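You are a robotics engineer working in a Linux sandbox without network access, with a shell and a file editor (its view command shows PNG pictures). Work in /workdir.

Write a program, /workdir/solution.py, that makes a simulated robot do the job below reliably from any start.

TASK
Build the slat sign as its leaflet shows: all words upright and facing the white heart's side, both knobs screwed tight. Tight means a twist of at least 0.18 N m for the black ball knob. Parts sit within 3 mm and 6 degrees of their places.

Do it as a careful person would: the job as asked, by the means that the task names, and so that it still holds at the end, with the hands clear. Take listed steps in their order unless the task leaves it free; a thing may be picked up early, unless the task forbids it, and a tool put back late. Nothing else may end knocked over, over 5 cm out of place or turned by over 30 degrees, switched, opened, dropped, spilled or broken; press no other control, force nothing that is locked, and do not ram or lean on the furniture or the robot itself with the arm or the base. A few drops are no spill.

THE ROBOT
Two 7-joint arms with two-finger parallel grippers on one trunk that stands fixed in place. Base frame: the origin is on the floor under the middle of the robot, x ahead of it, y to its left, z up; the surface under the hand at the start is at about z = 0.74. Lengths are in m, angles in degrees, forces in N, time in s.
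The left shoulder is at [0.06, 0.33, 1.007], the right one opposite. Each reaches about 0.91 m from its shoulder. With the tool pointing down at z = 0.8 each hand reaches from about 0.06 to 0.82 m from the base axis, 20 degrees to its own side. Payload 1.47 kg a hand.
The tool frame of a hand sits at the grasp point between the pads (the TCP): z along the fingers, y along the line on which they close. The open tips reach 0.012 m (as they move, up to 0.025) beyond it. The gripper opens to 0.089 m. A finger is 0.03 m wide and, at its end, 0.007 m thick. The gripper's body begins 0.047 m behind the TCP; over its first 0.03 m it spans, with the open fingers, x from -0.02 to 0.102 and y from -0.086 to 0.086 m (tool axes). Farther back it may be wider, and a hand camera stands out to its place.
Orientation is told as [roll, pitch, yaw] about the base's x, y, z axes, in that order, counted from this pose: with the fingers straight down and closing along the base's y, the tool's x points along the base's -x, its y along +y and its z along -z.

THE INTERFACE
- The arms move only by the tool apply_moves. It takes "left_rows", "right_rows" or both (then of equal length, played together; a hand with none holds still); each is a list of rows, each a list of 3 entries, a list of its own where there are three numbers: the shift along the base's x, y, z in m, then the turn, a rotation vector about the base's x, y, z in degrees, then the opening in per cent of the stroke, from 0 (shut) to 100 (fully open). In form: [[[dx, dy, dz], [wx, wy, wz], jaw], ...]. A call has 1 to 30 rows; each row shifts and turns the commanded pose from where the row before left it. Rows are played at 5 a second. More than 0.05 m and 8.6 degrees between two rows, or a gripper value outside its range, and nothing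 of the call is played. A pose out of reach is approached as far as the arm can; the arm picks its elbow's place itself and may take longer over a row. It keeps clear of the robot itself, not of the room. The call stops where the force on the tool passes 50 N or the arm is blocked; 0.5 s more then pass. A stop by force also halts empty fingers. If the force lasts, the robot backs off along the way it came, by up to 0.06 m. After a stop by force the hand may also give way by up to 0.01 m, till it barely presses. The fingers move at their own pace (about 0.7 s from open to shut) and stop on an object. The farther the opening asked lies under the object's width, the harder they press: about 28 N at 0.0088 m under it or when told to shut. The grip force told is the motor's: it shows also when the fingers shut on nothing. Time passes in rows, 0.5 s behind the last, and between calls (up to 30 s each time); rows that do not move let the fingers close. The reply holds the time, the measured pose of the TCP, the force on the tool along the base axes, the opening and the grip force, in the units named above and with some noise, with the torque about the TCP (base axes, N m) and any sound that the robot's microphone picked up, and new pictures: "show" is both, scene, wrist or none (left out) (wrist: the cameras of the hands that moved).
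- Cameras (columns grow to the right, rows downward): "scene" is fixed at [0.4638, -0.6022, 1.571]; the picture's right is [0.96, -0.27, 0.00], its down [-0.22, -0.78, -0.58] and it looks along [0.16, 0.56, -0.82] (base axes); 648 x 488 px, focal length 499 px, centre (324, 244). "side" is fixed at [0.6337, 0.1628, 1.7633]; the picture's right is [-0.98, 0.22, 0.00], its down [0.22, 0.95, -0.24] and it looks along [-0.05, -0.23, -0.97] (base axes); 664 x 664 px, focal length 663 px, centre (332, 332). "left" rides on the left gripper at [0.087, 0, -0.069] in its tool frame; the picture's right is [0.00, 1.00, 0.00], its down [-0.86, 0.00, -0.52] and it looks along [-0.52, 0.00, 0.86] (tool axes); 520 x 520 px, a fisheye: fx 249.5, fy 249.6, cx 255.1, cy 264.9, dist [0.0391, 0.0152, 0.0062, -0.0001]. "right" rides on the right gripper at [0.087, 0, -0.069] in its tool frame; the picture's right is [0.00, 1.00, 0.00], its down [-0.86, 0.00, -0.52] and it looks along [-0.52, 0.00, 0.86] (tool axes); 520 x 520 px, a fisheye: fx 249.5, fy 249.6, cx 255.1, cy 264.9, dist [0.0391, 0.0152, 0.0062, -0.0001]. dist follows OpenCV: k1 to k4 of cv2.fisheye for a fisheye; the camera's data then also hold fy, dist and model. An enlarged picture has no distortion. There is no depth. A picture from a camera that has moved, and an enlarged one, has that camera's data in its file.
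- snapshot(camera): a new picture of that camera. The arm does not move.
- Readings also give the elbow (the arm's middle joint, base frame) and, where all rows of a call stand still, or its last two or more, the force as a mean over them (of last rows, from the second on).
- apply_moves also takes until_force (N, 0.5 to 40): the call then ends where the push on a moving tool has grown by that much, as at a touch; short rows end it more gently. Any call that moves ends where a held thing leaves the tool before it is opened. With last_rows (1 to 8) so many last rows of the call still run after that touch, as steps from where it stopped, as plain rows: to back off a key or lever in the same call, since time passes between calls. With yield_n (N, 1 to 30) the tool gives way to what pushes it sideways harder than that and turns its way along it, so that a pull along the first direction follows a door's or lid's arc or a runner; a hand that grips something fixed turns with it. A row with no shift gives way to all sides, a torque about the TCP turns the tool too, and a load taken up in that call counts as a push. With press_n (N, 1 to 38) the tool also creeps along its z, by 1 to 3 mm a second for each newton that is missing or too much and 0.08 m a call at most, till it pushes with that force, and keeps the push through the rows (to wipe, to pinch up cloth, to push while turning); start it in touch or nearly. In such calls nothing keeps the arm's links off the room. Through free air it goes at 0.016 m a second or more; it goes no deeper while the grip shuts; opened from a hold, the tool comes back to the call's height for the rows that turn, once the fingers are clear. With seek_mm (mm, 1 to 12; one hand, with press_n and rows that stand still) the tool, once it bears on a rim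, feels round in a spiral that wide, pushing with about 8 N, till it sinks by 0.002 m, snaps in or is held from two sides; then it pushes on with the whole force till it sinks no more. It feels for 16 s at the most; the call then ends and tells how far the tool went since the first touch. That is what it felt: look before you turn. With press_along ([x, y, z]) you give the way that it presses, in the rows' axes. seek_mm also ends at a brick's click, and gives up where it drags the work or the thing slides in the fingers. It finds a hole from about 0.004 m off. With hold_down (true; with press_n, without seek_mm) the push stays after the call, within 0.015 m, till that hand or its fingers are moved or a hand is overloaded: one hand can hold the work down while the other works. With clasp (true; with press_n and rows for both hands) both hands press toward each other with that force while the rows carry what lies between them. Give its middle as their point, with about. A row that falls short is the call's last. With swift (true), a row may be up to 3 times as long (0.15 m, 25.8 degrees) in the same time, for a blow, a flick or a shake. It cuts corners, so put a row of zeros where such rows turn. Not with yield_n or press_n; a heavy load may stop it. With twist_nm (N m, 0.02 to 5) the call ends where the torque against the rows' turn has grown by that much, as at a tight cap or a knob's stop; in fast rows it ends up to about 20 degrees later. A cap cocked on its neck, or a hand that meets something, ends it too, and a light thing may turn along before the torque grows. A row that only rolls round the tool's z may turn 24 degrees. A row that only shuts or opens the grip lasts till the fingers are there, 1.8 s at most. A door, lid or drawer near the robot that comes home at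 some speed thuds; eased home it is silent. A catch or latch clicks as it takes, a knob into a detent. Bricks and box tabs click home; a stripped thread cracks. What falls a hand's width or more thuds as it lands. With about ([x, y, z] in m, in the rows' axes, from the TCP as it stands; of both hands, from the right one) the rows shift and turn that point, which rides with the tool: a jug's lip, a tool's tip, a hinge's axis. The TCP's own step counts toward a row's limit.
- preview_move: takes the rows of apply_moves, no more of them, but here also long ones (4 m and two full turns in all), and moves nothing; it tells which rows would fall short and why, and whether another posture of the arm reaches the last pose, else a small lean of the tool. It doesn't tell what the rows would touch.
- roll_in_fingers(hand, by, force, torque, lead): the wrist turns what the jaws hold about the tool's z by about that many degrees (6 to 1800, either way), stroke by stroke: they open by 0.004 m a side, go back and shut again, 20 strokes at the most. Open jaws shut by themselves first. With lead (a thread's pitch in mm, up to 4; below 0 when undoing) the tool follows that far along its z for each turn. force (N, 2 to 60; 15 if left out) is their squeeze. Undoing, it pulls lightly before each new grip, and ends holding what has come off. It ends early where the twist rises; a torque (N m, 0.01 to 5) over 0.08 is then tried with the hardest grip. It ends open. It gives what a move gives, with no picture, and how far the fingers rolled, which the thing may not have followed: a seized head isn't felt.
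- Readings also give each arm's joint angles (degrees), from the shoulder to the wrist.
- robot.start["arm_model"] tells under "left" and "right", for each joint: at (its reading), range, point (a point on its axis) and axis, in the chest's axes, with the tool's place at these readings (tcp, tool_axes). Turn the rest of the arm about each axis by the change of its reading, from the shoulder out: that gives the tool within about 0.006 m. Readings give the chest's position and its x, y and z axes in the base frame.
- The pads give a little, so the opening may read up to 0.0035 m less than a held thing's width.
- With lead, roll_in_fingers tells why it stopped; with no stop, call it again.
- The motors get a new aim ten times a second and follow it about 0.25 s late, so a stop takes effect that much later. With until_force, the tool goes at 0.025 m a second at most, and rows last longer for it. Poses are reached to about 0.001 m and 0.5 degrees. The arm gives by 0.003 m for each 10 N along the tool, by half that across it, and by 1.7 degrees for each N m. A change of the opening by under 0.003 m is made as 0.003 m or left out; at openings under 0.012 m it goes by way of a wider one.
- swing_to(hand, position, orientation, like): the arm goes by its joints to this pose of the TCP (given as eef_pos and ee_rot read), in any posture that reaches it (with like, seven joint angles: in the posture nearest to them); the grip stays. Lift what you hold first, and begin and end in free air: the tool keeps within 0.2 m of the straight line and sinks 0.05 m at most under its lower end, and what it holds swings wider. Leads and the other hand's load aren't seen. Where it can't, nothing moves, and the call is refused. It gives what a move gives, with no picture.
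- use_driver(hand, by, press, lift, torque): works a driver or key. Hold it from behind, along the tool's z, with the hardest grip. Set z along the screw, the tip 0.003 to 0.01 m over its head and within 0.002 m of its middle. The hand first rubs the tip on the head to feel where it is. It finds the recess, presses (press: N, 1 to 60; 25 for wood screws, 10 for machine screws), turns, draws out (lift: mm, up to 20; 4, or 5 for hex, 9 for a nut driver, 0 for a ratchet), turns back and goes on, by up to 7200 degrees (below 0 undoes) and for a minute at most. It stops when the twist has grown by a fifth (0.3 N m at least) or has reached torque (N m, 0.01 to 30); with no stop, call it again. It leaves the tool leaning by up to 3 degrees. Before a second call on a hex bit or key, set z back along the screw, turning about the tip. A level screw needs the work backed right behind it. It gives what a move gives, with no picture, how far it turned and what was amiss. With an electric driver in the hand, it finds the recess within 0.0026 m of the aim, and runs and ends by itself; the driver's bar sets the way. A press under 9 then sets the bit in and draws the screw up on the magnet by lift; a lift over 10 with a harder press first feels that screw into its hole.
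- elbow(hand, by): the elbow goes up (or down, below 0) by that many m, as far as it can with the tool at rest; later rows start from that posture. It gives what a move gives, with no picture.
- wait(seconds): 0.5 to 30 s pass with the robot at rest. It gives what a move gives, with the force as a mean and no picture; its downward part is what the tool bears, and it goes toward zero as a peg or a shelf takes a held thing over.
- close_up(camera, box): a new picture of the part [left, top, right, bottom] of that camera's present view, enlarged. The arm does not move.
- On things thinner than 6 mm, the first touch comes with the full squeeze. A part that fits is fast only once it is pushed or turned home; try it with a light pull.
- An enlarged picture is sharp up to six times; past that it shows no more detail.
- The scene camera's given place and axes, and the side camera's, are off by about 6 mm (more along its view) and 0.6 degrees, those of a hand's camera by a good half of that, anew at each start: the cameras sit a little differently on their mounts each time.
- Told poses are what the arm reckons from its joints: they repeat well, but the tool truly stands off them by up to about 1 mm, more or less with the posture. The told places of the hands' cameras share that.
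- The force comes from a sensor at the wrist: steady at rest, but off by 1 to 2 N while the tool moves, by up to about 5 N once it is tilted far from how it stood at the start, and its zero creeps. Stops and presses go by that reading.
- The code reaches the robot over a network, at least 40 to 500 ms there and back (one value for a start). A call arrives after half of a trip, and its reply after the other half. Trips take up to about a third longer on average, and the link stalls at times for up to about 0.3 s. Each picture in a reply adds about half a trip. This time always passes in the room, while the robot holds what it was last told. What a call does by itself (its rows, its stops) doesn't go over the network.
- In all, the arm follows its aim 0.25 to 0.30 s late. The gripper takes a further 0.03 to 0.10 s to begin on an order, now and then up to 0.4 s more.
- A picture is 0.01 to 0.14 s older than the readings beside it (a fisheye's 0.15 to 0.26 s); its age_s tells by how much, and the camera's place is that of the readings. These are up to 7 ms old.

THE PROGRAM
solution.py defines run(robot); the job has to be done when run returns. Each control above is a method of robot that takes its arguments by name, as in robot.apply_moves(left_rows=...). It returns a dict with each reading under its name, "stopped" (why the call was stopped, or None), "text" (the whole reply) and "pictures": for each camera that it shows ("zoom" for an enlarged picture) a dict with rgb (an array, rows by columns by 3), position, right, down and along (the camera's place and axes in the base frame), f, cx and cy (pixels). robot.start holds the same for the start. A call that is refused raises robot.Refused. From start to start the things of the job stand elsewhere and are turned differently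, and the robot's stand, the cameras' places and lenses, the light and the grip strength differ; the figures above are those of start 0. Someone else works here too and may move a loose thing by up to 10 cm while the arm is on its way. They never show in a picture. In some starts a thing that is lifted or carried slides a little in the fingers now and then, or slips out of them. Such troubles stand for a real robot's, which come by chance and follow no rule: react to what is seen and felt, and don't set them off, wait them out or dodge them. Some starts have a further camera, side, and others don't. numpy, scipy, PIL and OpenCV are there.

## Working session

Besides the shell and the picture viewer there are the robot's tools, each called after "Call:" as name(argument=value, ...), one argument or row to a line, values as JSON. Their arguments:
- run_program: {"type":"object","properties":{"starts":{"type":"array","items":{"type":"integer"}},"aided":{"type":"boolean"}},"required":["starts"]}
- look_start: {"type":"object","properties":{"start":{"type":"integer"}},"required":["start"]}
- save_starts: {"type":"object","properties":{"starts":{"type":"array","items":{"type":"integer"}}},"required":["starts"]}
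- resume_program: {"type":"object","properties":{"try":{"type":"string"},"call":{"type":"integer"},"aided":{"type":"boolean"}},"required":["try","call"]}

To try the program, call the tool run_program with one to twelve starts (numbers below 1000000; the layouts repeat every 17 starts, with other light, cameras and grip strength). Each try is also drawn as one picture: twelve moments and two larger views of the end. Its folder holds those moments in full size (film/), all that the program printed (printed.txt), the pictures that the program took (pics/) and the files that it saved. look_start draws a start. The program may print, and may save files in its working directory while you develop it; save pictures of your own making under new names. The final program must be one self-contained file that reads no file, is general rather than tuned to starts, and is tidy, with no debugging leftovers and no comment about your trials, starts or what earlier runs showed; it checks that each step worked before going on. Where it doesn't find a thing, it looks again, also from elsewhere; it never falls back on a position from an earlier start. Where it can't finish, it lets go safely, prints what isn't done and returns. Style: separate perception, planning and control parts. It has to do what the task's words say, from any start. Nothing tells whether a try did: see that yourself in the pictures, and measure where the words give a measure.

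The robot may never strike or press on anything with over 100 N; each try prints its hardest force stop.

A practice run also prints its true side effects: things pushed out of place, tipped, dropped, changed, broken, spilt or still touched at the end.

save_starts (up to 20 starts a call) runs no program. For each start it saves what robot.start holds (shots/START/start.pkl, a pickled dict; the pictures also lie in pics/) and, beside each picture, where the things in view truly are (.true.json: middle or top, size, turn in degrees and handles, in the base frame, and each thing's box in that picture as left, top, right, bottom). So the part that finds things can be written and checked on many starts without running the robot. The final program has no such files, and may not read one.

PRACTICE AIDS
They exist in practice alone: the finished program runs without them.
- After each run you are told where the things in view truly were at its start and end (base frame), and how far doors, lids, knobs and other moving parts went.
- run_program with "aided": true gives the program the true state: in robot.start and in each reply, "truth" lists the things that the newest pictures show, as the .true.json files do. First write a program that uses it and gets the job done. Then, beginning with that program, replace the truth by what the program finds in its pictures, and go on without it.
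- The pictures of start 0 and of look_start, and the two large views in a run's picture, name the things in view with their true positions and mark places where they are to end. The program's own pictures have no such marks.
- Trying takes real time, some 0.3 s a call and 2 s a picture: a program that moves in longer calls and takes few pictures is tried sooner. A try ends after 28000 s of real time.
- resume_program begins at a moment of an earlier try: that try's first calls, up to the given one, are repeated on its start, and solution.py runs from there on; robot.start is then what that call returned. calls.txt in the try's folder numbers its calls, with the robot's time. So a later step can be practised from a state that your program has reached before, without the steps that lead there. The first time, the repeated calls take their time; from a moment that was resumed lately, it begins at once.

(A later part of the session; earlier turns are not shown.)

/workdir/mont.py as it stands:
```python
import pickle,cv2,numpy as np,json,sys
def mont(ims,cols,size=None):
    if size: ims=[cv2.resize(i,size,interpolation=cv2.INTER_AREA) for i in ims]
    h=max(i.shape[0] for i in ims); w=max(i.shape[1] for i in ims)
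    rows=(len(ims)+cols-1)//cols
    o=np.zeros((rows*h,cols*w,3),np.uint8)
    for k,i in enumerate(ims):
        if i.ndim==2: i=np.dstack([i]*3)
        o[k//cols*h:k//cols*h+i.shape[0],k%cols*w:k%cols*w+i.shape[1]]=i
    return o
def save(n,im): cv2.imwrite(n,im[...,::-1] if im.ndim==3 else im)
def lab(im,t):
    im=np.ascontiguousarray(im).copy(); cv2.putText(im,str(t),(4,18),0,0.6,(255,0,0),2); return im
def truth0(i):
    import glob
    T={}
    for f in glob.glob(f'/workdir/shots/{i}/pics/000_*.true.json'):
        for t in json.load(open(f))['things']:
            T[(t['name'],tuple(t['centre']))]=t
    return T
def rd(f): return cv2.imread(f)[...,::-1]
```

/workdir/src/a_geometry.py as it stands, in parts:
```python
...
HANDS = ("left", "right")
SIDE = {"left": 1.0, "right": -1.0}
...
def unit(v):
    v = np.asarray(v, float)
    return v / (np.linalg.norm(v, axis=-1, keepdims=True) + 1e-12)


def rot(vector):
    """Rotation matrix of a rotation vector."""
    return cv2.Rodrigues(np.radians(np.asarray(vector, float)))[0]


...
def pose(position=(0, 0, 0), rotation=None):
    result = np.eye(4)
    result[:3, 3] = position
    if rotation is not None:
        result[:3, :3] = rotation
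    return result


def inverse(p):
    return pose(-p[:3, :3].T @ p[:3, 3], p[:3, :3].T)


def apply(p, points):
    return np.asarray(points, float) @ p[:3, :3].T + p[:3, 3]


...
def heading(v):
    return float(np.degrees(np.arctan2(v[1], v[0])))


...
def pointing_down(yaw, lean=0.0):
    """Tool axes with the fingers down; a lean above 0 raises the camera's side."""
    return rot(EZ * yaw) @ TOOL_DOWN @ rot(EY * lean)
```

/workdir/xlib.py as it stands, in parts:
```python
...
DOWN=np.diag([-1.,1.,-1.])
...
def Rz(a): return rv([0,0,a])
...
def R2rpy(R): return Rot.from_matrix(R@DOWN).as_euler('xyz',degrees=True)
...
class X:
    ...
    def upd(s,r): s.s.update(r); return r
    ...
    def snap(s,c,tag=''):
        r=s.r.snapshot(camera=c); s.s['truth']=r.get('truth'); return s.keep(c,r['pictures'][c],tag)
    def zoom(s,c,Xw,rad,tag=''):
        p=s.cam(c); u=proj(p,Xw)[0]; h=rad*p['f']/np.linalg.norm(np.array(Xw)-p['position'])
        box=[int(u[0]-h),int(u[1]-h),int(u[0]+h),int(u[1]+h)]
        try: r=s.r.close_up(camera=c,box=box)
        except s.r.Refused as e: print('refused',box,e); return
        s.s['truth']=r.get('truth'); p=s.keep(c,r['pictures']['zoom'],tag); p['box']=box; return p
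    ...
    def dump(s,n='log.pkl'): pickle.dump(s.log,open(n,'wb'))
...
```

View /workdir/v/a.png

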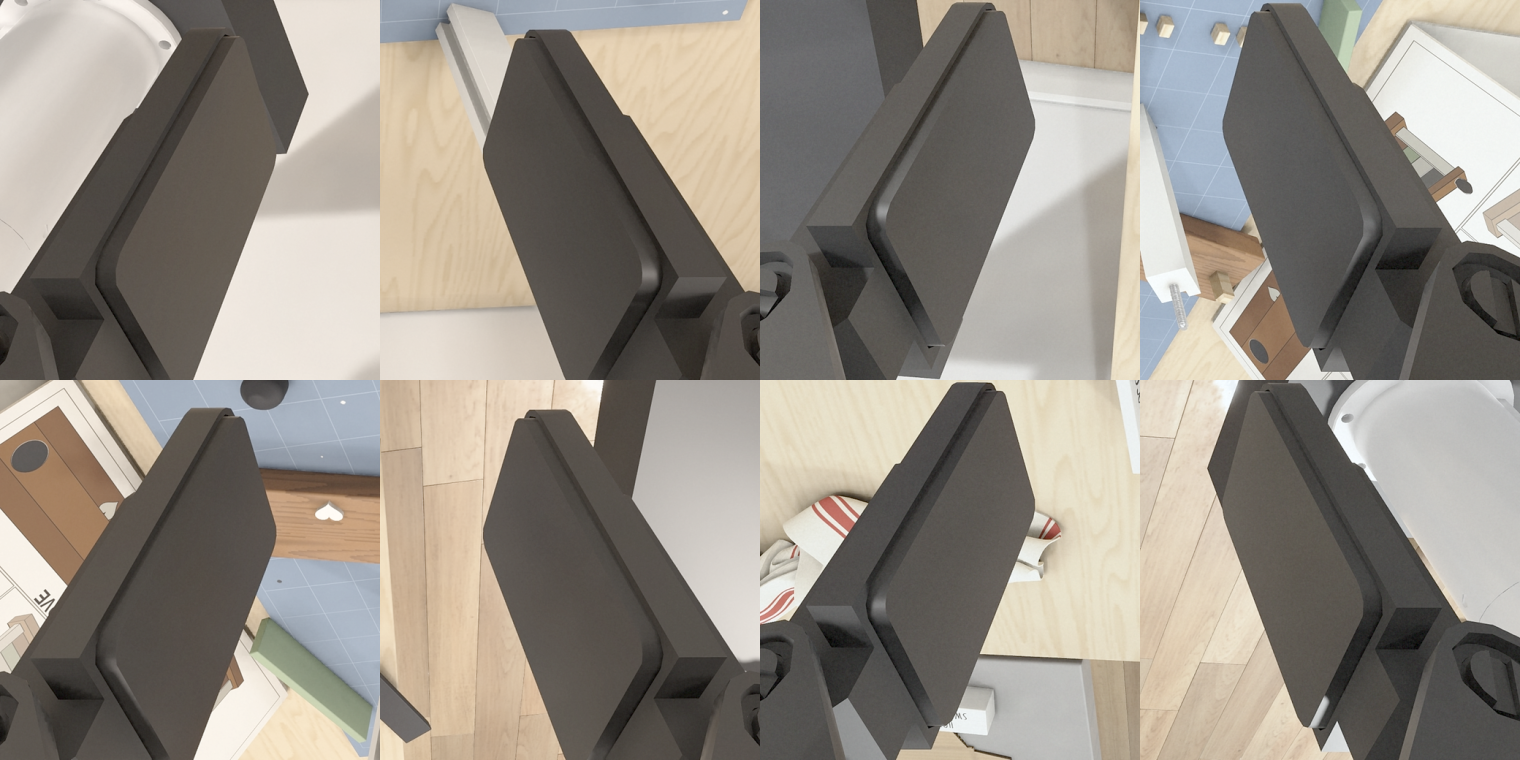

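```bash
cd /workdir && cat > src/c_camera.py <<'E'
# ======================================================================================
# Perception: cameras and their calibration
# ======================================================================================

NOMINAL_TABLE_Z = 0.74
AREA = np.array([[0.13, -0.72], [1.0, 0.62]])  # the patch of the table that is searched


class View:
    """A picture with the pose and the lens of its camera."""

    def __init__(self, picture, hand, correction=np.eye(4)):
        self.hand = hand
        self.rgb = np.ascontiguousarray(picture["rgb"], dtype=np.uint8)
        axes = np.stack([picture["right"], picture["down"], picture["along"]], axis=1)
        self.told = pose(picture["position"], Rotation.from_matrix(axes).as_matrix())
        self.pose = self.told @ correction
        self.focal = np.array([picture["f"], picture.get("fy", picture["f"])], float)
        self.centre = np.array([picture["cx"], picture["cy"]], float) - 0.5
        self.bend = np.array(picture["dist"], float) if picture.get("model") == "fisheye" else None
        self.clear = np.ones(self.rgb.shape[:2], np.uint8)  # 0 where the hand hides the scene
        if self.bend is not None:
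            rows, columns = np.indices(self.clear.shape)
            self.clear[np.hypot(columns - self.centre[0], rows - self.centre[1]) > 1.14 * self.focal[0]] = 0
        self.colours = None

    @property
    def position(self):
        return self.pose[:3, 3]

    def _bent(self, angle):
        return angle * np.polyval(np.r_[self.bend[::-1], 1.0], angle ** 2)

    def pixels_of(self, local):
        """Pixels of points that are given in the camera's own axes."""
        if self.bend is None:
            return local[..., :2] / np.maximum(local[..., 2:], 1e-4) * self.focal + self.centre
        radius = np.linalg.norm(local[..., :2], axis=-1, keepdims=True) + 1e-9
        return local[..., :2] / radius * self._bent(np.arctan2(radius, local[..., 2:])) * self.focal + self.centre

    def project(self, points):
        return self.pixels_of((points - self.position) @ self.pose[:3, :3])

    def rays(self, pixels):
        """Unit directions of pixels, in the camera's own axes."""
        flat = (pixels - self.centre) / self.focal
        if self.bend is None:
            return unit(np.concatenate([flat, np.ones_like(flat[..., :1])], axis=-1))
        radius = np.linalg.norm(flat, axis=-1, keepdims=True) + 1e-9
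        table = np.linspace(0, 1.5, 1500)
        angle = np.interp(radius, self._bent(table), table)
        return np.concatenate([flat / radius * np.sin(angle), np.cos(angle)], axis=-1)

    def sample(self, image, points):
        """Values of an image of this view's size where the points show."""
        return read_pixels(image, self.project(points))

    def sees(self, points):
        return self.sample(self.clear, points) > 0


def read_pixels(image, pixels):
    """Bilinear values at an array of pixels; 0 outside the image."""
    flat = np.clip(pixels.reshape(-1, 2), -9, 9999).astype(np.float32)
    count = len(flat)
    flat = np.concatenate([flat, np.zeros((512 - count % 512, 2), np.float32)]).reshape(-1, 512, 2)
    values = cv2.remap(image, flat, None, cv2.INTER_LINEAR)
    return values.reshape((-1,) + image.shape[2:])[:count].reshape(pixels.shape[:-1] + image.shape[2:])


def level_grid(z, step, area=AREA):
    """Points of a level plane; the first index runs along x, the second along y."""
    x, y = np.meshgrid(*(np.arange(low, high, step) for low, high in np.transpose(area)), indexing="ij")
    return np.stack([x, y, np.full_like(x, z)], axis=-1)


def mask_own_hand(view, tool, width):
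    """Marks where the hand's own fingers and body hide the scene."""
    for low, high in hand_boxes(width)[:FINGER_AND_PALM_BOXES]:
        outline = apply(tool, box_surface(low - 0.002, high + 0.002, 0.01))
        local = apply(inverse(view.pose), outline)
        pixels = view.pixels_of(local[local[:, 2] > 0.01])
        cv2.fillConvexPoly(view.clear, cv2.convexHull(np.clip(pixels, -30000, 30000).astype(np.int32)), 0)


def matched_rays(views):
    """Matches spots between views. Gives view numbers (n, 2) and rays (n, 2, 3)."""
    step = 0.0012
    grid = level_grid(NOMINAL_TABLE_Z, step)
    sift = cv2.SIFT_create(nfeatures=1500, contrastThreshold=0.012)
    spots = []
    for view in views:
        pixels = view.project(grid)
        steep = np.linalg.norm((grid - view.position)[..., :2], axis=-1) < 1.5 * (view.position[2] - NOMINAL_TABLE_Z)
        mask = cv2.erode(read_pixels(view.clear, pixels) * steep.astype(np.uint8), np.ones((11, 11), np.uint8))
        keys, codes = sift.detectAndCompute(read_pixels(cv2.cvtColor(view.rgb, cv2.COLOR_RGB2GRAY), pixels), mask)
        places = grid[0, 0] + np.array([[k.pt[1], k.pt[0], 0] for k in keys]).reshape(-1, 3) * step
        spots.append((unit(places - view.position), unit(codes) if keys else np.zeros((0, 128))))
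    numbers, rays = [], []
    for i, j in itertools.combinations(range(len(views)), 2):
        (a, codes_a), (b, codes_b) = spots[i], spots[j]
        base = views[j].position - views[i].position
        if min(len(a), len(b)) < 10 or not 0.04 < np.linalg.norm(base) < 0.36:
            continue
        likeness = codes_a @ codes_b.T
        likeness[np.abs(unit(np.cross(a, base)) @ b.T) > 0.06] = 0
        best = likeness.argmax(axis=1)
        second, first = np.sqrt(2.001 - 2 * np.partition(likeness, -2, axis=1)[:, -2:]).T
        good = (first < 0.72 * second) & (first < 0.55) & (likeness.argmax(axis=0)[best] == np.arange(len(a)))
        numbers += [(i, j)] * int(good.sum())
        rays.append(np.stack([a[good] @ views[i].pose[:3, :3], b[best[good]] @ views[j].pose[:3, :3]], axis=1))
    return np.array(numbers), np.concatenate(rays)


def triangulate(origins, rays):
    """Where pairs of rays pass each other, and by how much they miss."""
    a, b, base = rays[:, 0], rays[:, 1], origins[:, 1] - origins[:, 0]
    normal = np.cross(a, b)
    along = np.sum(np.cross(base, b) * normal, axis=1) / (np.sum(normal ** 2, axis=1) + 1e-12)
    miss = np.sum(base * unit(normal), axis=1)
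    return origins[:, 0] + a * along[:, None] + unit(normal) * miss[:, None] / 2, miss


def calibrate(views):
    """Finds how the hand cameras sit on their mounts, from views of the table and the board.

    Corrects the views' poses. Gives each hand's correction and the matched spots in space.
    """
    numbers, rays = matched_rays(views)

    def corrections(p):
        return {hand: pose(p[6 * k:6 * k + 3] / 1000, rot(p[6 * k + 3:6 * k + 6] / 10))
                for k, hand in enumerate(HANDS)}

    def sight_lines(p):
        fix = corrections(p)
        poses = np.array([view.told @ fix[view.hand] for view in views])[numbers]
        return poses[..., :3, 3], np.einsum("nkij,nkj->nki", poses[..., :3, :3], rays)

    def misses(p):
        return np.r_[triangulate(*sight_lines(p))[1] * 1000, p * 0.1]

    def gaps_on_ground(p, chosen, height):
        origins, lines = (part[chosen] for part in sight_lines(p))
        hits = origins + lines * ((height[:, None] - origins[..., 2]) / lines[..., 2])[..., None]
        return np.r_[(hits[:, 0, :2] - hits[:, 1, :2]).ravel() * 1000, p * 0.1]

    p = least_squares(misses, np.zeros(12), loss="soft_l1", f_scale=1.0).x
    p = least_squares(misses, p, loss="cauchy", f_scale=0.6).x
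    paint = np.zeros((len(rays), 3))
    for k, view in enumerate(views):
        own = numbers[:, 0] == k
        paint[own] = read_pixels(cv2.blur(view.rgb, (9, 9)), view.pixels_of(rays[own, 0]))
    height = NOMINAL_TABLE_Z + BOARD_THICKNESS * (paint[:, 2] > paint[:, 0])
    for reach in (0.012, 0.004):
        points, miss = triangulate(*sight_lines(p))
        chosen = (np.abs(miss) < 0.002) & (np.abs(points[:, 2] - height) < reach)
        p = least_squares(gaps_on_ground, p, args=(chosen, height[chosen]), loss="cauchy", f_scale=0.6).x
    print(np.round(p,1), chosen.sum(), len(chosen), np.median(np.abs(gaps_on_ground(p,chosen,height[chosen]))).round(2))  #DEV
    fix = corrections(p)
    for view in views:
        view.pose = view.told @ fix[view.hand]
    points, miss = triangulate(*sight_lines(p))
    return fix, points[np.abs(miss) < 0.0015]


E
cat > src/b_shapes.py <<'E'
BOARD_THICKNESS = 0.009
FINGER_AND_PALM_BOXES = 7


def tip_reach(width):
    """How far the fingertips reach beyond the TCP at an opening."""
    return float(np.interp(width, [0.0, 0.028, 0.053, 0.07, 0.089], [0.0248, 0.0238, 0.0207, 0.0173, 0.012]))


def hand_boxes(width):
    half, tip = width / 2, tip_reach(width)
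    knuckle = np.interp(width, [0.0, 0.028, 0.089], [0.055, 0.068, 0.087])
    boxes = []
    for s in (-1, 1):
        boxes += [((-0.015, s * half, tip - 0.04), (0.015, s * (half + 0.013), tip)),
                  ((-0.015, s * half, tip - 0.06), (0.015, s * (half + 0.028), tip - 0.036)),
                  ((-0.013, s * 0.012, -0.09), (0.013, s * knuckle, tip - 0.05))]
    boxes += [((-0.033, -0.054, -0.12), (0.033, 0.054, -0.047))]
    return [(np.minimum(a, b), np.maximum(a, b)) for a, b in boxes]


def box_surface(low, high, step):
    """Points that cover the faces of a box."""
    ticks = [np.linspace(a, b, int(np.ceil((b - a) / step)) + 1) for a, b in zip(low, high)]
    points = np.stack(np.meshgrid(*ticks, indexing="ij"), axis=-1).reshape(-1, 3)
    return points[np.any(np.isclose(points, low) | np.isclose(points, high), axis=1)]

E
cat > dev.py <<'E'
import glob,sys,time
for _f in sorted(glob.glob('/workdir/src/*.py')): exec(compile(open(_f).read(),_f,'exec'))
from mont import *
MOUNT=pose([0.0868,0,-0.0692],np.array([[0,-0.85583,-0.51726],[1,0,0],[0,-0.51726,0.85583]]))
def mkview(p,fix=None):
    v=View(p,p['cam'],np.eye(4) if fix is None else fix[p['cam']])
    mask_own_hand(v,v.told@inverse(MOUNT),p['state'][p['cam']+'_grip_width']); v.tag=p['tag']; return v
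E
cat > t1.py <<'E'
from dev import *
for d in sorted(glob.glob('runs/00[67]*')):
    L=pickle.load(open(d+'/log.pkl','rb'))
    V=[mkview(p) for p in L if p['tag']=='survey']
    t=time.time(); print(d)
    fix,pts=calibrate(V)
    for sub in (V[:10],V[10:]) if '007' in d else ():
        for v in sub: v.pose=v.told
        calibrate(sub)
print(time.time()-t)
E
python3 t1.py
```

```text
runs/006_start10
[ 1.6 -2.7  2.3  2.3  2.1 -0.3 -1.2 -2.2  0.3  3.6 -0.1  1.1] 2495 9000 0.51
runs/006_start8
[-3.  -0.1 -3.2 -0.7 -2.7 -1.7  1.3 -2.5 -2.7 -0.  -3.8  4.2] 1127 6364 0.59
runs/007_start13
[ 2.2  3.3 -2.   3.3 -1.1 -0.9  0.3 -0.5  3.9 -3.4  4.1 -0.6] 1672 8319 0.45
[ 1.7  3.3 -2.1  3.2  0.3 -3.4  0.4 -0.3  4.2 -3.1  4.  -1.1] 450 2169 0.45
[ 1.3  3.5 -4.6  4.4  1.  -3.6  0.4 -0.7  3.7 -3.7  3.9 -0.5] 586 2100 0.36
runs/007_start3
[-0.1  2.8  2.3  2.3  2.7 -0.3 -0.9 -1.5 -5.2 -0.1  4.6  0.5] 1888 8427 0.42
[-0.1  2.2  1.8  1.3  2.6 -0.1 -1.1 -1.  -5.6  0.9  4.9  0.2] 274 1892 0.38
[ -1.6  -0.2 -35.7   2.7   3.    0.9  -0.5  -1.5  -5.9  -0.2   3.6   2.1] 822 2495 0.35
runs/007_start4
[ 0.7  1.8  0.4 -3.2 -0.1  3.3 -1.4 -6.1  4.1 -0.2 -0.4  0.6] 691 5626 0.47
[ 0.  0.  0.  0.  0.  0.  0.  0.  0.  0.  0. -0.] 47 1586 0.5
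[ 0.5 -0.2  0.1  0.2  0.6  0.3  0.5 -3.8  4.7  1.2 -1.5 -0.1] 58 847 0.23
runs/007_start6
[  3.8  20.2 -28.8   5.   -3.4  -1.6  -5.9  18.1 -43.9  -7.6   1.2   1.2] 9 8036 0.25
[ 2.6 -1.8  4.9 -0.1 -1.4 -1.3 -1.8 -5.8  2.  -1.1  0.9 -1.1] 183 2440 0.45
[ 4.1 -2.1  6.7 -0.3 -3.  -0.7 -0.7  1.8 -3.8 -0.7 -0.9 -0.2] 660 2060 0.5
15.337333917617798
```

```bash
cd /workdir && cat > src/g_arm.py <<'E'
# ======================================================================================
# Planning: the arms
# ======================================================================================


class Arm:
    """Kinematics of one arm, from the model that the robot gives."""

    def __init__(self, model, chest):
        self.at = np.array(model["at"])
        self.low, self.high = np.array(model["range"], float).T
        self.points = apply(chest, model["point"])
        self.axes = unit(np.array(model["axis"]) @ chest[:3, :3].T)
        self.tool = chest @ pose(model["tcp"], Rotation.from_matrix(np.transpose(model["tool_axes"])).as_matrix())
        self.shoulder = self.points[0]

    def forward(self, joints):
        """The tool's pose, and a point on each joint's axis and that axis."""
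        r, t = np.eye(3), np.zeros(3)
        points, axes = np.empty((7, 3)), np.empty((7, 3))
        for k, change in enumerate(joints - self.at):
            points[k], axes[k] = r @ self.points[k] + t, r @ self.axes[k]
            r = r @ rot(self.axes[k] * change)
            t = points[k] - r @ self.points[k]
        return pose(t, r) @ self.tool, points, axes

    def posture(self, tool, least_bend=32.0):
        """Joint angles that reach a pose with the elbow up and away from the joints' ends, or None."""
        out = tool[:3, 3] - 0.247 * tool[:3, 2] - self.shoulder
        if not 0.17 < np.linalg.norm(out) < 0.73:
            return None
        joints = np.array([heading(out) * self.axes[0, 2], 0.0, 0.0, 100.0, 0.0, 80.0, 0.0])
        now, _, axes = self.forward(joints)
        joints[6] = (heading(tool[:3, 1]) - heading(now[:3, 1])) * np.sign(axes[6, 2])
        for step in range(40):
            joints[6] = (joints[6] + 180) % 360 - 180
            now, points, axes = self.forward(joints)
            error = np.r_[(tool[:3, 3] - now[:3, 3]) / 0.3, cv2.Rodrigues(tool[:3, :3] @ now[:3, :3].T)[0].ravel()]
            slope = np.c_[np.cross(axes, now[:3, 3] - points) / 0.3, axes].T
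            excess = joints[6] - np.clip(joints[6], -160, 160)
            if np.linalg.norm(error) < 0.002 and abs(excess) < 2:
                break
            spare = np.eye(7)[6] * (abs(excess) > 0 and step > 6) + np.eye(7)[2] * (0.02 if step > 6 else 1.0)
            slope, error = np.r_[slope, [spare]], np.r_[error, -np.radians(excess) * spare[6]]
            change = np.degrees(np.linalg.solve(slope.T @ slope + 0.002 * np.eye(7), slope.T @ error))
            joints += change * min(1.0, 25 / (np.abs(change).max() + 1e-9))
            joints[3] = max(joints[3], least_bend)
        else:
            return None
        return joints if np.all((joints > self.low + 8) & (joints < self.high - 8)) else None


E
cat > t2.py <<'E'
from dev import *
s=pickle.load(open('shots/0/start.pkl','rb'))
for h in HANDS:
    A=Arm(s['arm_model'][h],pose(s['chest position'],np.transpose(s['chest axes'])))
    for P in ([0.45,0.1,0.8],[0.25,0.3,0.78],[0.72,0.1,0.94],[0.3,0.33,1.04],[0.55,0.33,0.8],[0.7,0.33,0.8]):
        for y,l in ((0,0),(180,0),(90,45)):
            t=time.time(); q=A.posture(pose(np.array(P)*[1,SIDE[h],1],pointing_down(y*SIDE[h],l)))
            if h=='right':print(P,y,l,None if q is None else q.round(),round(time.time()-t,3))
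E
python3 t2.py
cat > x5.py <<'E'
import sys
def both(x,goals):
    rows={}; n=1; dw={}
    for h,(P,R) in goals.items():
        P0,R0=x.pose(h); w=np.degrees(Rot.from_matrix(R@R0.T).as_rotvec()); d=np.array(P)-P0; dw[h]=(d,w)
        n=int(max(n,np.ceil(np.linalg.norm(d)/0.045),np.ceil(np.linalg.norm(w)/8.4)))
    for h,(d,w) in dw.items(): rows[h+'_rows']=[[(d/n).tolist(),(w/n).tolist(),100]]*n+[[[0,0,0],[0,0,0],100]]*4
    r=x.upd(x.r.apply_moves(**rows))
    print(r['time'],r['stopped'],r['left_joint angles'],r['right_joint angles'])
ST=[([0.40,0.10,1.04],y) for y in (10,95,180,265)]+[([0.58,0.10,1.05],180),([0.6,0.36,1.05],180)]+[([0.42,0.38,1.04],y) for y in (280,195,110,25)]
def survey(x):
    for k,((P,y),(Q,z)) in enumerate(zip(ST,ST[::-1])):
        both(x,{'right':(np.array(P)*[1,-1,1],Rz(-y)@DOWN),'left':(Q,Rz(z)@DOWN)})
        x.snap('left','survey'); x.snap('right','survey')
        for h,kk in (('right',0),('left',9),('right',8),('left',0)):
            if k==kk:
                P,R=x.pose(h)
                for s in (-1,1): x.zoom(h,P+R@[0,0.047*s,-0.002],0.028,'finger')
def run(robot):
    sys.stdout=open('out.txt','w',buffering=1)
    x=X(robot); t0=time.time(); s=robot.start
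    survey(x)
    A={h:Arm(s['arm_model'][h],pose(s['chest position'],np.transpose(s['chest axes']))) for h in HANDS}
    def swing(h,T):
        q=A[h].posture(T); t=x.s['time']; q0=np.array(x.s[h+'_joint angles'])
        try: r=x.upd(robot.swing_to(hand=h,position=T[:3,3].tolist(),orientation=R2rpy(T[:3,:3]).tolist(),like=q.tolist()))
        except robot.Refused as e: print('REF',e,T[:3,3],q.round()); return False
        print(h,round(r['time']-t,1),np.abs(q-q0).max().round(),r['stopped'],q.round(),(r[h+'_joint angles']-q).round(1),np.round((r[h+'_eef_pos']-T[:3,3])*1000,1),end=' ')
        for i in range(2):
            r=x.upd(robot.wait(seconds=0.5)); print(np.round((r[h+'_eef_pos']-T[:3,3])*1000,1),end=' ')
        print(); return True
    park={h:pose([0.3,0.5*SIDE[h],1.08],pointing_down(180)) for h in HANDS}
    swing('left',park['left'])
    for h in ('right','left'):
        for t in s['truth']:
            c=np.array(t['centre'])
            if not any(k in t['name'] for k in ('post','knob','rail','foot',' slat')) or (c[1]>0)!=(h=='left'): continue
            opts=[]
            for a in range(15,360,30):
                R=pointing_down(t['yaw']+a); T=pose(np.r_[c[:2],1.04]+R[:,0]*((1.11-c[2])*0.55-0.087),R); q=A[h].posture(T)
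                if q is not None and T[0,3]>0.2: opts.append((a,T,q))
            best=None
            for a,b in itertools.combinations(opts,2):
                sep=abs((a[0]-b[0]+180)%360-180); sc=abs(sep-120)-60*(abs(np.sin(np.radians(a[0])))+abs(np.sin(np.radians(b[0]))))
                if best is None or sc<best[0]: best=(sc,a,b)
            if best is None: print('noview',t); continue
            for a,T,q in sorted(best[1:],key=lambda o:abs(o[2][6]-x.s[h+'_joint angles'][6])):
                if swing(h,T):
                    x.zoom(h,c,np.linalg.norm(t['size'])/2+0.012,(t['name'],tuple(t['centre'])))
        swing(h,park[h])
    print(time.time()-t0)
    x.dump()
E
cat xlib.py src/a_geometry.py src/g_arm.py x5.py > solution.py
```

```text
[0.45, 0.1, 0.8] 0 0 [  31.   13.   -0.  132.   -0.   35. -149.] 0.001
[0.45, 0.1, 0.8] 180 0 [ 31.  13.  -0. 132.  -0.  35.  31.] 0.001
[0.45, 0.1, 0.8] 90 45 [  16.   14.    0.  138.   76.   44. -139.] 0.001
[0.25, 0.3, 0.78] 0 0 None 0.002
[0.25, 0.3, 0.78] 180 0 None 0.001
[0.25, 0.3, 0.78] 90 45 [ -30.   -9.   -0.  170.   48.   56. -160.] 0.001
[0.72, 0.1, 0.94] 0 0 None 0.007
[0.72, 0.1, 0.94] 180 0 None 0.007
[0.72, 0.1, 0.94] 90 45 [   6.   44.    0.   67.   48.   70. -102.] 0.001
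[0.3, 0.33, 1.04] 0 0 [-32. -53.  21. 143.  16.  88. 160.] 0.002
[0.3, 0.33, 1.04] 180 0 [ -0. -48.   0. 144.  -0.  85.   0.] 0.001
[0.3, 0.33, 1.04] 90 45 [ -38.  -34.   -0.  142.   35.  101. -130.] 0.001
[0.55, 0.33, 0.8] 0 0 [ -45.   26.   46.  123.  -28.   42. -160.] 0.002
[0.55, 0.33, 0.8] 180 0 [ -0.  18.  -0. 124.  -0.  38.   0.] 0.001
[0.55, 0.33, 0.8] 90 45 [ -17.   29.    0.  113.   49.   64. -139.] 0.001
[0.7, 0.33, 0.8] 0 0 [ -29.   53.   43.   80.  -38.   62. -160.] 0.002
[0.7, 0.33, 0.8] 180 0 [-0. 44. -0. 82. -0. 54.  0.] 0.001
[0.7, 0.33, 0.8] 90 45 [ -14.   54.    0.   70.   45.   75. -124.] 0.001
```

Call:
run_program(
  starts=[37,38,39,40,41,42,43,45,47,48,49,50],
  aided=true,
)

```text
start 37: the program ran to its end; ended at 191 s after 127 calls; force stops 0; side effects: none; picture: runs/008_start37/film.png
truly, at the start (base frame, m): sign foot middle [0.627, -0.061, 0.771], turned -99.0 degrees; grooved post middle [0.667, -0.261, 0.826], turned -175.0 degrees; grooved post middle [0.678, -0.214, 0.826], turned 178.0 degrees; brown slat middle [0.495, 0.359, 0.765], turned -83.0 degrees; green slat middle [0.317, 0.107, 0.747], turned 107.0 degrees; white slat middle [0.41, 0.275, 0.765], turned -90.0 degrees; black slat middle [0.629, 0.329, 0.765], turned 110.0 degrees; top rail middle [0.4, -0.16, 0.756], turned -88.0 degrees; black ball knob middle [0.508, -0.329, 0.755], turned 162.0 degrees; black ball knob middle [0.569, -0.302, 0.764], turned 96.0 degrees; blue project board middle [0.515, 0.03, 0.749], turned -90.0 degrees
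truly, at the end (base frame, m): sign foot middle [0.627, -0.061, 0.771], turned -99.0 degrees; grooved post middle [0.667, -0.261, 0.826], turned -175.0 degrees; grooved post middle [0.678, -0.214, 0.826], turned 178.0 degrees; brown slat middle [0.495, 0.359, 0.765], turned -83.0 degrees; green slat middle [0.317, 0.107, 0.747], turned 107.0 degrees; white slat middle [0.41, 0.275, 0.765], turned -90.0 degrees; black slat middle [0.629, 0.329, 0.765], turned 110.0 degrees; top rail middle [0.4, -0.16, 0.756], turned -88.0 degrees; black ball knob middle [0.508, -0.329, 0.755], turned 162.0 degrees; black ball knob middle [0.569, -0.302, 0.764], turned 96.0 degrees

start 38: the program ran to its end; ended at 166 s after 127 calls; force stops 0; side effects: none; picture: runs/008_start38/film.png
truly, at the start (base frame, m): sign foot middle [0.505, -0.093, 0.771], turned 9.0 degrees; grooved post middle [0.638, -0.331, 0.826], turned -116.0 degrees; grooved post middle [0.525, -0.548, 0.753], turned 177.0 degrees; brown slat middle [0.471, 0.142, 0.765], turned -91.0 degrees; green slat middle [0.655, -0.028, 0.765], turned 87.0 degrees; white slat middle [0.392, 0.207, 0.765], turned -116.0 degrees; black slat middle [0.533, 0.094, 0.765], turned -99.0 degrees; top rail middle [0.395, -0.292, 0.756], turned -89.0 degrees; black ball knob middle [0.535, -0.407, 0.764], turned -97.0 degrees; black ball knob middle [0.331, -0.067, 0.76], turned -152.0 degrees; blue project board middle [0.513, -0.104, 0.749], turned -91.0 degrees
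truly, at the end (base frame, m): sign foot middle [0.505, -0.093, 0.771], turned 9.0 degrees; grooved post middle [0.638, -0.331, 0.826], turned -116.0 degrees; grooved post middle [0.525, -0.548, 0.753], turned 177.0 degrees; brown slat middle [0.471, 0.142, 0.765], turned -91.0 degrees; green slat middle [0.655, -0.028, 0.765], turned 87.0 degrees; white slat middle [0.392, 0.207, 0.765], turned -116.0 degrees; black slat middle [0.533, 0.094, 0.765], turned -99.0 degrees; top rail middle [0.395, -0.292, 0.756], turned -89.0 degrees; black ball knob middle [0.535, -0.407, 0.764], turned -97.0 degrees; black ball knob middle [0.331, -0.067, 0.76], turned -152.0 degrees

start 39: the program ran to its end; ended at 197 s after 127 calls; force stops 0; side effects: none; picture: runs/008_start39/film.png
truly, at the start (base frame, m): sign foot middle [0.502, -0.068, 0.771], turned 110.0 degrees; grooved post middle [0.554, -0.343, 0.826], turned -167.0 degrees; grooved post middle [0.437, -0.339, 0.826], turned -23.0 degrees; brown slat middle [0.539, 0.171, 0.765], turned 83.0 degrees; green slat middle [0.261, 0.231, 0.765], turned 68.0 degrees; white slat middle [0.372, 0.258, 0.765], turned 87.0 degrees; black slat middle [0.429, 0.166, 0.765], turned -91.0 degrees; top rail middle [0.293, -0.267, 0.756], turned -89.0 degrees; black ball knob middle [0.219, -0.306, 0.754], turned 90.0 degrees; black ball knob middle [0.56, -0.256, 0.764], turned 125.0 degrees; blue project board middle [0.411, -0.079, 0.749], turned -91.0 degrees; slat sign leaflet middle [0.719, -0.057, 0.873], turned -86.0 degrees
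truly, at the end (base frame, m): sign foot middle [0.502, -0.068, 0.771], turned 110.0 degrees; grooved post middle [0.554, -0.343, 0.826], turned -167.0 degrees; grooved post middle [0.437, -0.339, 0.826], turned -23.0 degrees; brown slat middle [0.539, 0.171, 0.765], turned 83.0 degrees; green slat middle [0.261, 0.231, 0.765], turned 68.0 degrees; white slat middle [0.372, 0.258, 0.765], turned 87.0 degrees; black slat middle [0.429, 0.166, 0.765], turned -91.0 degrees; top rail middle [0.293, -0.267, 0.756], turned -89.0 degrees; black ball knob middle [0.219, -0.306, 0.754], turned 90.0 degrees; black ball knob middle [0.56, -0.256, 0.764], turned 125.0 degrees; tea towel middle [0.558, 0.493, 0.757], its own corners [[0.684, 0.495, 0.742], [0.588, 0.503, 0.741], [0.435, 0.425, 0.741], [0.507, 0.535, 0.755]], 19% lying open

start 40: the program ran to its end; ended at 208 s after 127 calls; force stops 0; side effects: none; picture: runs/008_start40/film.png
truly, at the start (base frame, m): sign foot middle [0.483, -0.01, 0.771], turned -89.0 degrees; grooved post middle [0.584, -0.376, 0.817], turned 114.0 degrees; grooved post middle [0.695, -0.266, 0.798], turned -88.0 degrees; brown slat middle [0.601, 0.111, 0.765], turned -73.0 degrees; green slat middle [0.562, 0.266, 0.765], turned -168.0 degrees; white slat middle [0.343, 0.267, 0.765], turned -24.0 degrees; black slat middle [0.417, 0.154, 0.765], turned -174.0 degrees; top rail middle [0.349, -0.201, 0.756], turned -87.0 degrees; black ball knob middle [0.411, 0.074, 0.764], turned 172.0 degrees; black ball knob middle [0.575, -0.221, 0.764], turned -80.0 degrees; blue project board middle [0.463, -0.01, 0.749], turned -89.0 degrees; slat sign leaflet middle [0.788, -0.1, 0.873], turned -87.0 degrees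; tea towel middle [0.608, 0.543, 0.757], its own corners [[0.734, 0.545, 0.742], [0.638, 0.553, 0.741], [0.485, 0.475, 0.741], [0.557, 0.585, 0.755]], 19% lying open
truly, at the end (base frame, m): sign foot middle [0.483, -0.01, 0.771], turned -89.0 degrees; grooved post middle [0.584, -0.376, 0.817], turned 114.0 degrees; grooved post middle [0.695, -0.266, 0.798], turned -88.0 degrees; brown slat middle [0.601, 0.111, 0.765], turned -73.0 degrees; green slat middle [0.562, 0.266, 0.765], turned -168.0 degrees; white slat middle [0.343, 0.267, 0.765], turned -24.0 degrees; black slat middle [0.417, 0.154, 0.765], turned -174.0 degrees; top rail middle [0.349, -0.201, 0.756], turned -87.0 degrees; black ball knob middle [0.411, 0.074, 0.764], turned 172.0 degrees; black ball knob middle [0.575, -0.221, 0.764], turned -80.0 degrees; tea towel middle [0.608, 0.543, 0.757], its own corners [[0.734, 0.545, 0.742], [0.638, 0.553, 0.741], [0.485, 0.475, 0.741], [0.557, 0.585, 0.755]], 19% lying open

start 41: the program ran to its end; ended at 165 s after 127 calls; force stops 0; side effects: none; picture: runs/008_start41/film.png
truly, at the start (base frame, m): sign foot middle [0.537, 0.036, 0.771], turned -90.0 degrees; grooved post middle [0.405, -0.397, 0.756], turned -104.0 degrees; grooved post middle [0.613, -0.3, 0.826], turned -14.0 degrees; brown slat middle [0.527, 0.315, 0.765], turned -142.0 degrees; green slat middle [0.677, 0.331, 0.765], turned 100.0 degrees; white slat middle [0.358, 0.343, 0.765], turned 81.0 degrees; black slat middle [0.647, 0.119, 0.765], turned 83.0 degrees; top rail middle [0.403, -0.155, 0.756], turned -88.0 degrees; black ball knob middle [0.37, 0.134, 0.764], turned -34.0 degrees; black ball knob middle [0.522, -0.321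, 0.755], turned -130.0 degrees; blue project board middle [0.517, 0.035, 0.749], turned -90.0 degrees
truly, at the end (base frame, m): sign foot middle [0.537, 0.036, 0.771], turned -90.0 degrees; grooved post middle [0.405, -0.397, 0.756], turned -104.0 degrees; grooved post middle [0.613, -0.3, 0.826], turned -14.0 degrees; brown slat middle [0.527, 0.315, 0.765], turned -142.0 degrees; green slat middle [0.677, 0.331, 0.765], turned 100.0 degrees; white slat middle [0.358, 0.343, 0.765], turned 81.0 degrees; black slat middle [0.647, 0.119, 0.765], turned 83.0 degrees; top rail middle [0.403, -0.155, 0.756], turned -88.0 degrees; black ball knob middle [0.37, 0.134, 0.764], turned -34.0 degrees; black ball knob middle [0.522, -0.321, 0.755], turned -130.0 degrees

start 42: the program ran to its end; ended at 157 s after 127 calls; force stops 0; side effects: none; picture: runs/008_start42/film.png
truly, at the start (base frame, m): sign foot middle [0.383, -0.108, 0.771], turned 95.0 degrees; grooved post middle [0.559, -0.295, 0.826], turned -43.0 degrees; grooved post middle [0.463, -0.315, 0.826], turned -19.0 degrees; brown slat middle [0.294, 0.194, 0.765], turned -137.0 degrees; green slat middle [0.553, 0.017, 0.765], turned 68.0 degrees; white slat middle [0.258, 0.028, 0.765], turned -73.0 degrees; black slat middle [0.43, 0.175, 0.765], turned -90.0 degrees; top rail middle [0.3, -0.26, 0.756], turned -88.0 degrees; black ball knob middle [0.526, -0.44, 0.754], turned -139.0 degrees; black ball knob middle [0.465, -0.436, 0.755], turned 10.0 degrees; blue project board middle [0.415, -0.07, 0.749], turned -90.0 degrees; slat sign leaflet middle [0.732, -0.143, 0.873], turned -92.0 degrees
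truly, at the end (base frame, m): sign foot middle [0.383, -0.108, 0.771], turned 95.0 degrees; grooved post middle [0.559, -0.295, 0.826], turned -43.0 degrees; grooved post middle [0.463, -0.315, 0.826], turned -19.0 degrees; brown slat middle [0.294, 0.194, 0.765], turned -137.0 degrees; green slat middle [0.553, 0.017, 0.765], turned 68.0 degrees; white slat middle [0.258, 0.028, 0.765], turned -73.0 degrees; black slat middle [0.43, 0.175, 0.765], turned -90.0 degrees; top rail middle [0.3, -0.26, 0.756], turned -88.0 degrees; black ball knob middle [0.526, -0.44, 0.754], turned -139.0 degrees; black ball knob middle [0.465, -0.436, 0.755], turned 10.0 degrees; tea towel middle [0.558, 0.493, 0.757], its own corners [[0.684, 0.495, 0.742], [0.589, 0.503, 0.741], [0.435, 0.425, 0.741], [0.507, 0.534, 0.755]], 19% lying open

start 43: the program ran to its end; ended at 178 s after 127 calls; force stops 0; side effects: none; picture: runs/008_start43/film.png
truly, at the start (base frame, m): sign foot middle [0.544, 0.001, 0.771], turned 108.0 degrees; grooved post middle [0.624, -0.286, 0.826], turned -141.0 degrees; grooved post middle [0.564, -0.348, 0.826], turned 13.0 degrees; brown slat middle [0.424, 0.228, 0.765], turned -89.0 degrees; green slat middle [0.556, 0.327, 0.765], turned 119.0 degrees; white slat middle [0.341, 0.267, 0.765], turned -46.0 degrees; black slat middle [0.329, 0.084, 0.765], turned -42.0 degrees; top rail middle [0.359, -0.208, 0.756], turned -87.0 degrees; black ball knob middle [0.562, -0.274, 0.764], turned 28.0 degrees; black ball knob middle [0.579, -0.188, 0.764], turned -70.0 degrees; blue project board middle [0.472, -0.017, 0.749], turned -89.0 degrees
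truly, at the end (base frame, m): sign foot middle [0.544, 0.001, 0.771], turned 108.0 degrees; grooved post middle [0.624, -0.286, 0.826], turned -141.0 degrees; grooved post middle [0.564, -0.348, 0.826], turned 13.0 degrees; brown slat middle [0.424, 0.228, 0.765], turned -89.0 degrees; green slat middle [0.556, 0.327, 0.765], turned 119.0 degrees; white slat middle [0.341, 0.267, 0.765], turned -46.0 degrees; black slat middle [0.329, 0.084, 0.765], turned -42.0 degrees; top rail middle [0.359, -0.208, 0.756], turned -87.0 degrees; black ball knob middle [0.562, -0.274, 0.764], turned 28.0 degrees; black ball knob middle [0.579, -0.188, 0.764], turned -70.0 degrees; tea towel middle [0.608, 0.543, 0.757], its own corners [[0.734, 0.545, 0.742], [0.638, 0.553, 0.741], [0.485, 0.475, 0.741], [0.557, 0.585, 0.755]], 19% lying open

start 45: the program ran to its end; ended at 165 s after 127 calls; force stops 0; side effects: none; picture: runs/008_start45/film.png
truly, at the start (base frame, m): sign foot middle [0.37, 0.092, 0.771], turned -156.0 degrees; grooved post middle [0.517, -0.211, 0.826], turned -16.0 degrees; grooved post middle [0.449, -0.304, 0.826], turned -136.0 degrees; brown slat middle [0.255, 0.311, 0.765], turned -116.0 degrees; green slat middle [0.578, 0.162, 0.765], turned -92.0 degrees; white slat middle [0.341, 0.343, 0.765], turned 97.0 degrees; black slat middle [0.482, 0.36, 0.765], turned 67.0 degrees; top rail middle [0.29, -0.156, 0.756], turned -90.0 degrees; black ball knob middle [0.359, -0.182, 0.764], turned -81.0 degrees; black ball knob middle [0.438, -0.244, 0.764], turned 69.0 degrees; blue project board middle [0.41, 0.031, 0.749], turned -92.0 degrees; slat sign leaflet middle [0.741, 0.115, 0.873], turned -94.0 degrees
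truly, at the end (base frame, m): sign foot middle [0.37, 0.092, 0.771], turned -156.0 degrees; grooved post middle [0.517, -0.211, 0.826], turned -16.0 degrees; grooved post middle [0.449, -0.304, 0.826], turned -136.0 degrees; brown slat middle [0.255, 0.311, 0.765], turned -116.0 degrees; green slat middle [0.578, 0.162, 0.765], turned -92.0 degrees; white slat middle [0.341, 0.343, 0.765], turned 97.0 degrees; black slat middle [0.482, 0.36, 0.765], turned 67.0 degrees; top rail middle [0.29, -0.156, 0.756], turned -90.0 degrees; black ball knob middle [0.359, -0.182, 0.764], turned -81.0 degrees; black ball knob middle [0.438, -0.244, 0.764], turned 69.0 degrees; tea towel middle [0.558, 0.593, 0.757], its own corners [[0.684, 0.595, 0.742], [0.588, 0.603, 0.741], [0.435, 0.525, 0.741], [0.507, 0.635, 0.755]], 19% lying open

start 47: the program ran to its end; ended at 205 s after 127 calls; force stops 0; side effects: none; picture: runs/008_start47/film.png
truly, at the start (base frame, m): sign foot middle [0.628, -0.072, 0.771], turned -16.0 degrees; grooved post middle [0.598, 0.062, 0.826], turned -54.0 degrees; grooved post middle [0.543, -0.344, 0.826], turned 159.0 degrees; brown slat middle [0.55, 0.123, 0.765], turned 95.0 degrees; green slat middle [0.716, 0.139, 0.765], turned 106.0 degrees; white slat middle [0.488, 0.301, 0.765], turned -85.0 degrees; black slat middle [0.369, 0.269, 0.748], turned -70.0 degrees; top rail middle [0.45, -0.21, 0.756], turned -88.0 degrees; black ball knob middle [0.63, -0.207, 0.764], turned 73.0 degrees; black ball knob middle [0.628, -0.28, 0.764], turned 177.0 degrees; blue project board middle [0.565, -0.02, 0.749], turned -90.0 degrees
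truly, at the end (base frame, m): sign foot middle [0.628, -0.072, 0.771], turned -16.0 degrees; grooved post middle [0.598, 0.062, 0.826], turned -54.0 degrees; grooved post middle [0.543, -0.344, 0.826], turned 159.0 degrees; brown slat middle [0.55, 0.123, 0.765], turned 95.0 degrees; green slat middle [0.716, 0.139, 0.765], turned 106.0 degrees; white slat middle [0.488, 0.301, 0.765], turned -85.0 degrees; black slat middle [0.369, 0.269, 0.748], turned -70.0 degrees; top rail middle [0.45, -0.21, 0.756], turned -88.0 degrees; black ball knob middle [0.63, -0.207, 0.764], turned 73.0 degrees; black ball knob middle [0.628, -0.28, 0.764], turned 177.0 degrees

start 48: the program ran to its end; ended at 159 s after 127 calls; force stops 0; side effects: none; picture: runs/008_start48/film.png
truly, at the start (base frame, m): sign foot middle [0.371, 0.094, 0.771], turned -8.0 degrees; grooved post middle [0.36, -0.142, 0.826], turned 35.0 degrees; grooved post middle [0.447, -0.276, 0.826], turned -103.0 degrees; brown slat middle [0.34, 0.355, 0.765], turned -75.0 degrees; green slat middle [0.438, 0.209, 0.765], turned -170.0 degrees; white slat middle [0.263, 0.258, 0.765], turned -110.0 degrees; black slat middle [0.563, 0.18, 0.765], turned 95.0 degrees; top rail middle [0.291, -0.137, 0.756], turned -88.0 degrees; black ball knob middle [0.565, -0.136, 0.764], turned -166.0 degrees; black ball knob middle [0.516, -0.191, 0.764], turned 40.0 degrees; blue project board middle [0.407, 0.052, 0.749], turned -90.0 degrees; slat sign leaflet middle [0.733, 0.172, 0.873], turned -81.0 degrees
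truly, at the end (base frame, m): sign foot middle [0.371, 0.094, 0.771], turned -8.0 degrees; grooved post middle [0.36, -0.142, 0.826], turned 35.0 degrees; grooved post middle [0.447, -0.276, 0.826], turned -103.0 degrees; brown slat middle [0.34, 0.355, 0.765], turned -75.0 degrees; green slat middle [0.438, 0.209, 0.765], turned -170.0 degrees; white slat middle [0.263, 0.258, 0.765], turned -110.0 degrees; black slat middle [0.563, 0.18, 0.765], turned 95.0 degrees; top rail middle [0.291, -0.137, 0.756], turned -88.0 degrees; black ball knob middle [0.565, -0.136, 0.764], turned -166.0 degrees; black ball knob middle [0.516, -0.191, 0.764], turned 40.0 degrees; tea towel middle [0.558, 0.643, 0.757], its own corners [[0.684, 0.645, 0.742], [0.588, 0.653, 0.741], [0.434, 0.575, 0.741], [0.507, 0.685, 0.755]], 19% lying open

start 49: the program ran to its end; ended at 166 s after 127 calls; force stops 0; side effects: none; picture: runs/008_start49/film.png
truly, at the start (base frame, m): sign foot middle [0.608, -0.1, 0.771], turned 92.0 degrees; grooved post middle [0.596, -0.429, 0.826], turned 124.0 degrees; grooved post middle [0.601, -0.318, 0.826], turned -169.0 degrees; brown slat middle [0.623, 0.17, 0.765], turned 42.0 degrees; green slat middle [0.54, 0.125, 0.765], turned -90.0 degrees; white slat middle [0.343, -0.023, 0.765], turned 122.0 degrees; black slat middle [0.459, 0.195, 0.765], turned -85.0 degrees; top rail middle [0.35, -0.31, 0.756], turned -88.0 degrees; black ball knob middle [0.284, -0.259, 0.76], turned 116.0 degrees; black ball knob middle [0.473, -0.456, 0.764], turned 114.0 degrees; blue project board middle [0.465, -0.12, 0.749], turned -90.0 degrees; slat sign leaflet middle [0.808, -0.158, 0.873], turned -81.0 degrees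; tea towel middle [0.608, 0.443, 0.757], its own corners [[0.734, 0.445, 0.742], [0.638, 0.453, 0.741], [0.485, 0.375, 0.741], [0.557, 0.485, 0.755]], 19% lying open
truly, at the end (base frame, m): sign foot middle [0.608, -0.1, 0.771], turned 92.0 degrees; grooved post middle [0.596, -0.429, 0.826], turned 124.0 degrees; grooved post middle [0.601, -0.318, 0.826], turned -169.0 degrees; brown slat middle [0.623, 0.17, 0.765], turned 42.0 degrees; green slat middle [0.54, 0.125, 0.765], turned -90.0 degrees; white slat middle [0.343, -0.023, 0.765], turned 122.0 degrees; black slat middle [0.459, 0.195, 0.765], turned -85.0 degrees; top rail middle [0.35, -0.31, 0.756], turned -88.0 degrees; black ball knob middle [0.284, -0.259, 0.76], turned 116.0 degrees; black ball knob middle [0.473, -0.456, 0.764], turned 114.0 degrees; tea towel middle [0.608, 0.443, 0.757], its own corners [[0.734, 0.445, 0.742], [0.638, 0.453, 0.741], [0.485, 0.375, 0.741], [0.557, 0.485, 0.755]], 19% lying open

start 50: the program ran to its end; ended at 151 s after 127 calls; force stops 0; side effects: none; picture: runs/008_start50/film.png
truly, at the start (base frame, m): sign foot middle [0.387, -0.107, 0.771], turned 88.0 degrees; grooved post middle [0.534, -0.323, 0.826], turned 2.0 degrees; grooved post middle [0.467, -0.277, 0.826], turned 179.0 degrees; brown slat middle [0.577, 0.06, 0.765], turned 88.0 degrees; green slat middle [0.263, 0.131, 0.765], turned 86.0 degrees; white slat middle [0.302, 0.118, 0.765], turned -89.0 degrees; black slat middle [0.422, 0.121, 0.765], turned -89.0 degrees; top rail middle [0.303, -0.317, 0.756], turned -87.0 degrees; black ball knob middle [0.445, -0.447, 0.764], turned -112.0 degrees; black ball knob middle [0.367, -0.326, 0.764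], turned -124.0 degrees; blue project board middle [0.413, -0.125, 0.749], turned -89.0 degrees; slat sign leaflet middle [0.745, -0.133, 0.873], turned -86.0 degrees
truly, at the end (base frame, m): sign foot middle [0.387, -0.107, 0.771], turned 88.0 degrees; grooved post middle [0.534, -0.323, 0.826], turned 2.0 degrees; grooved post middle [0.467, -0.277, 0.826], turned 179.0 degrees; brown slat middle [0.577, 0.06, 0.765], turned 88.0 degrees; green slat middle [0.263, 0.131, 0.765], turned 86.0 degrees; white slat middle [0.302, 0.118, 0.765], turned -89.0 degrees; black slat middle [0.422, 0.121, 0.765], turned -89.0 degrees; top rail middle [0.303, -0.317, 0.756], turned -87.0 degrees; black ball knob middle [0.445, -0.447, 0.764], turned -112.0 degrees; black ball knob middle [0.367, -0.326, 0.764], turned -124.0 degrees; tea towel middle [0.558, 0.443, 0.757], its own corners [[0.684, 0.445, 0.742], [0.588, 0.453, 0.741], [0.435, 0.375, 0.741], [0.507, 0.485, 0.755]], 19% lying open
```

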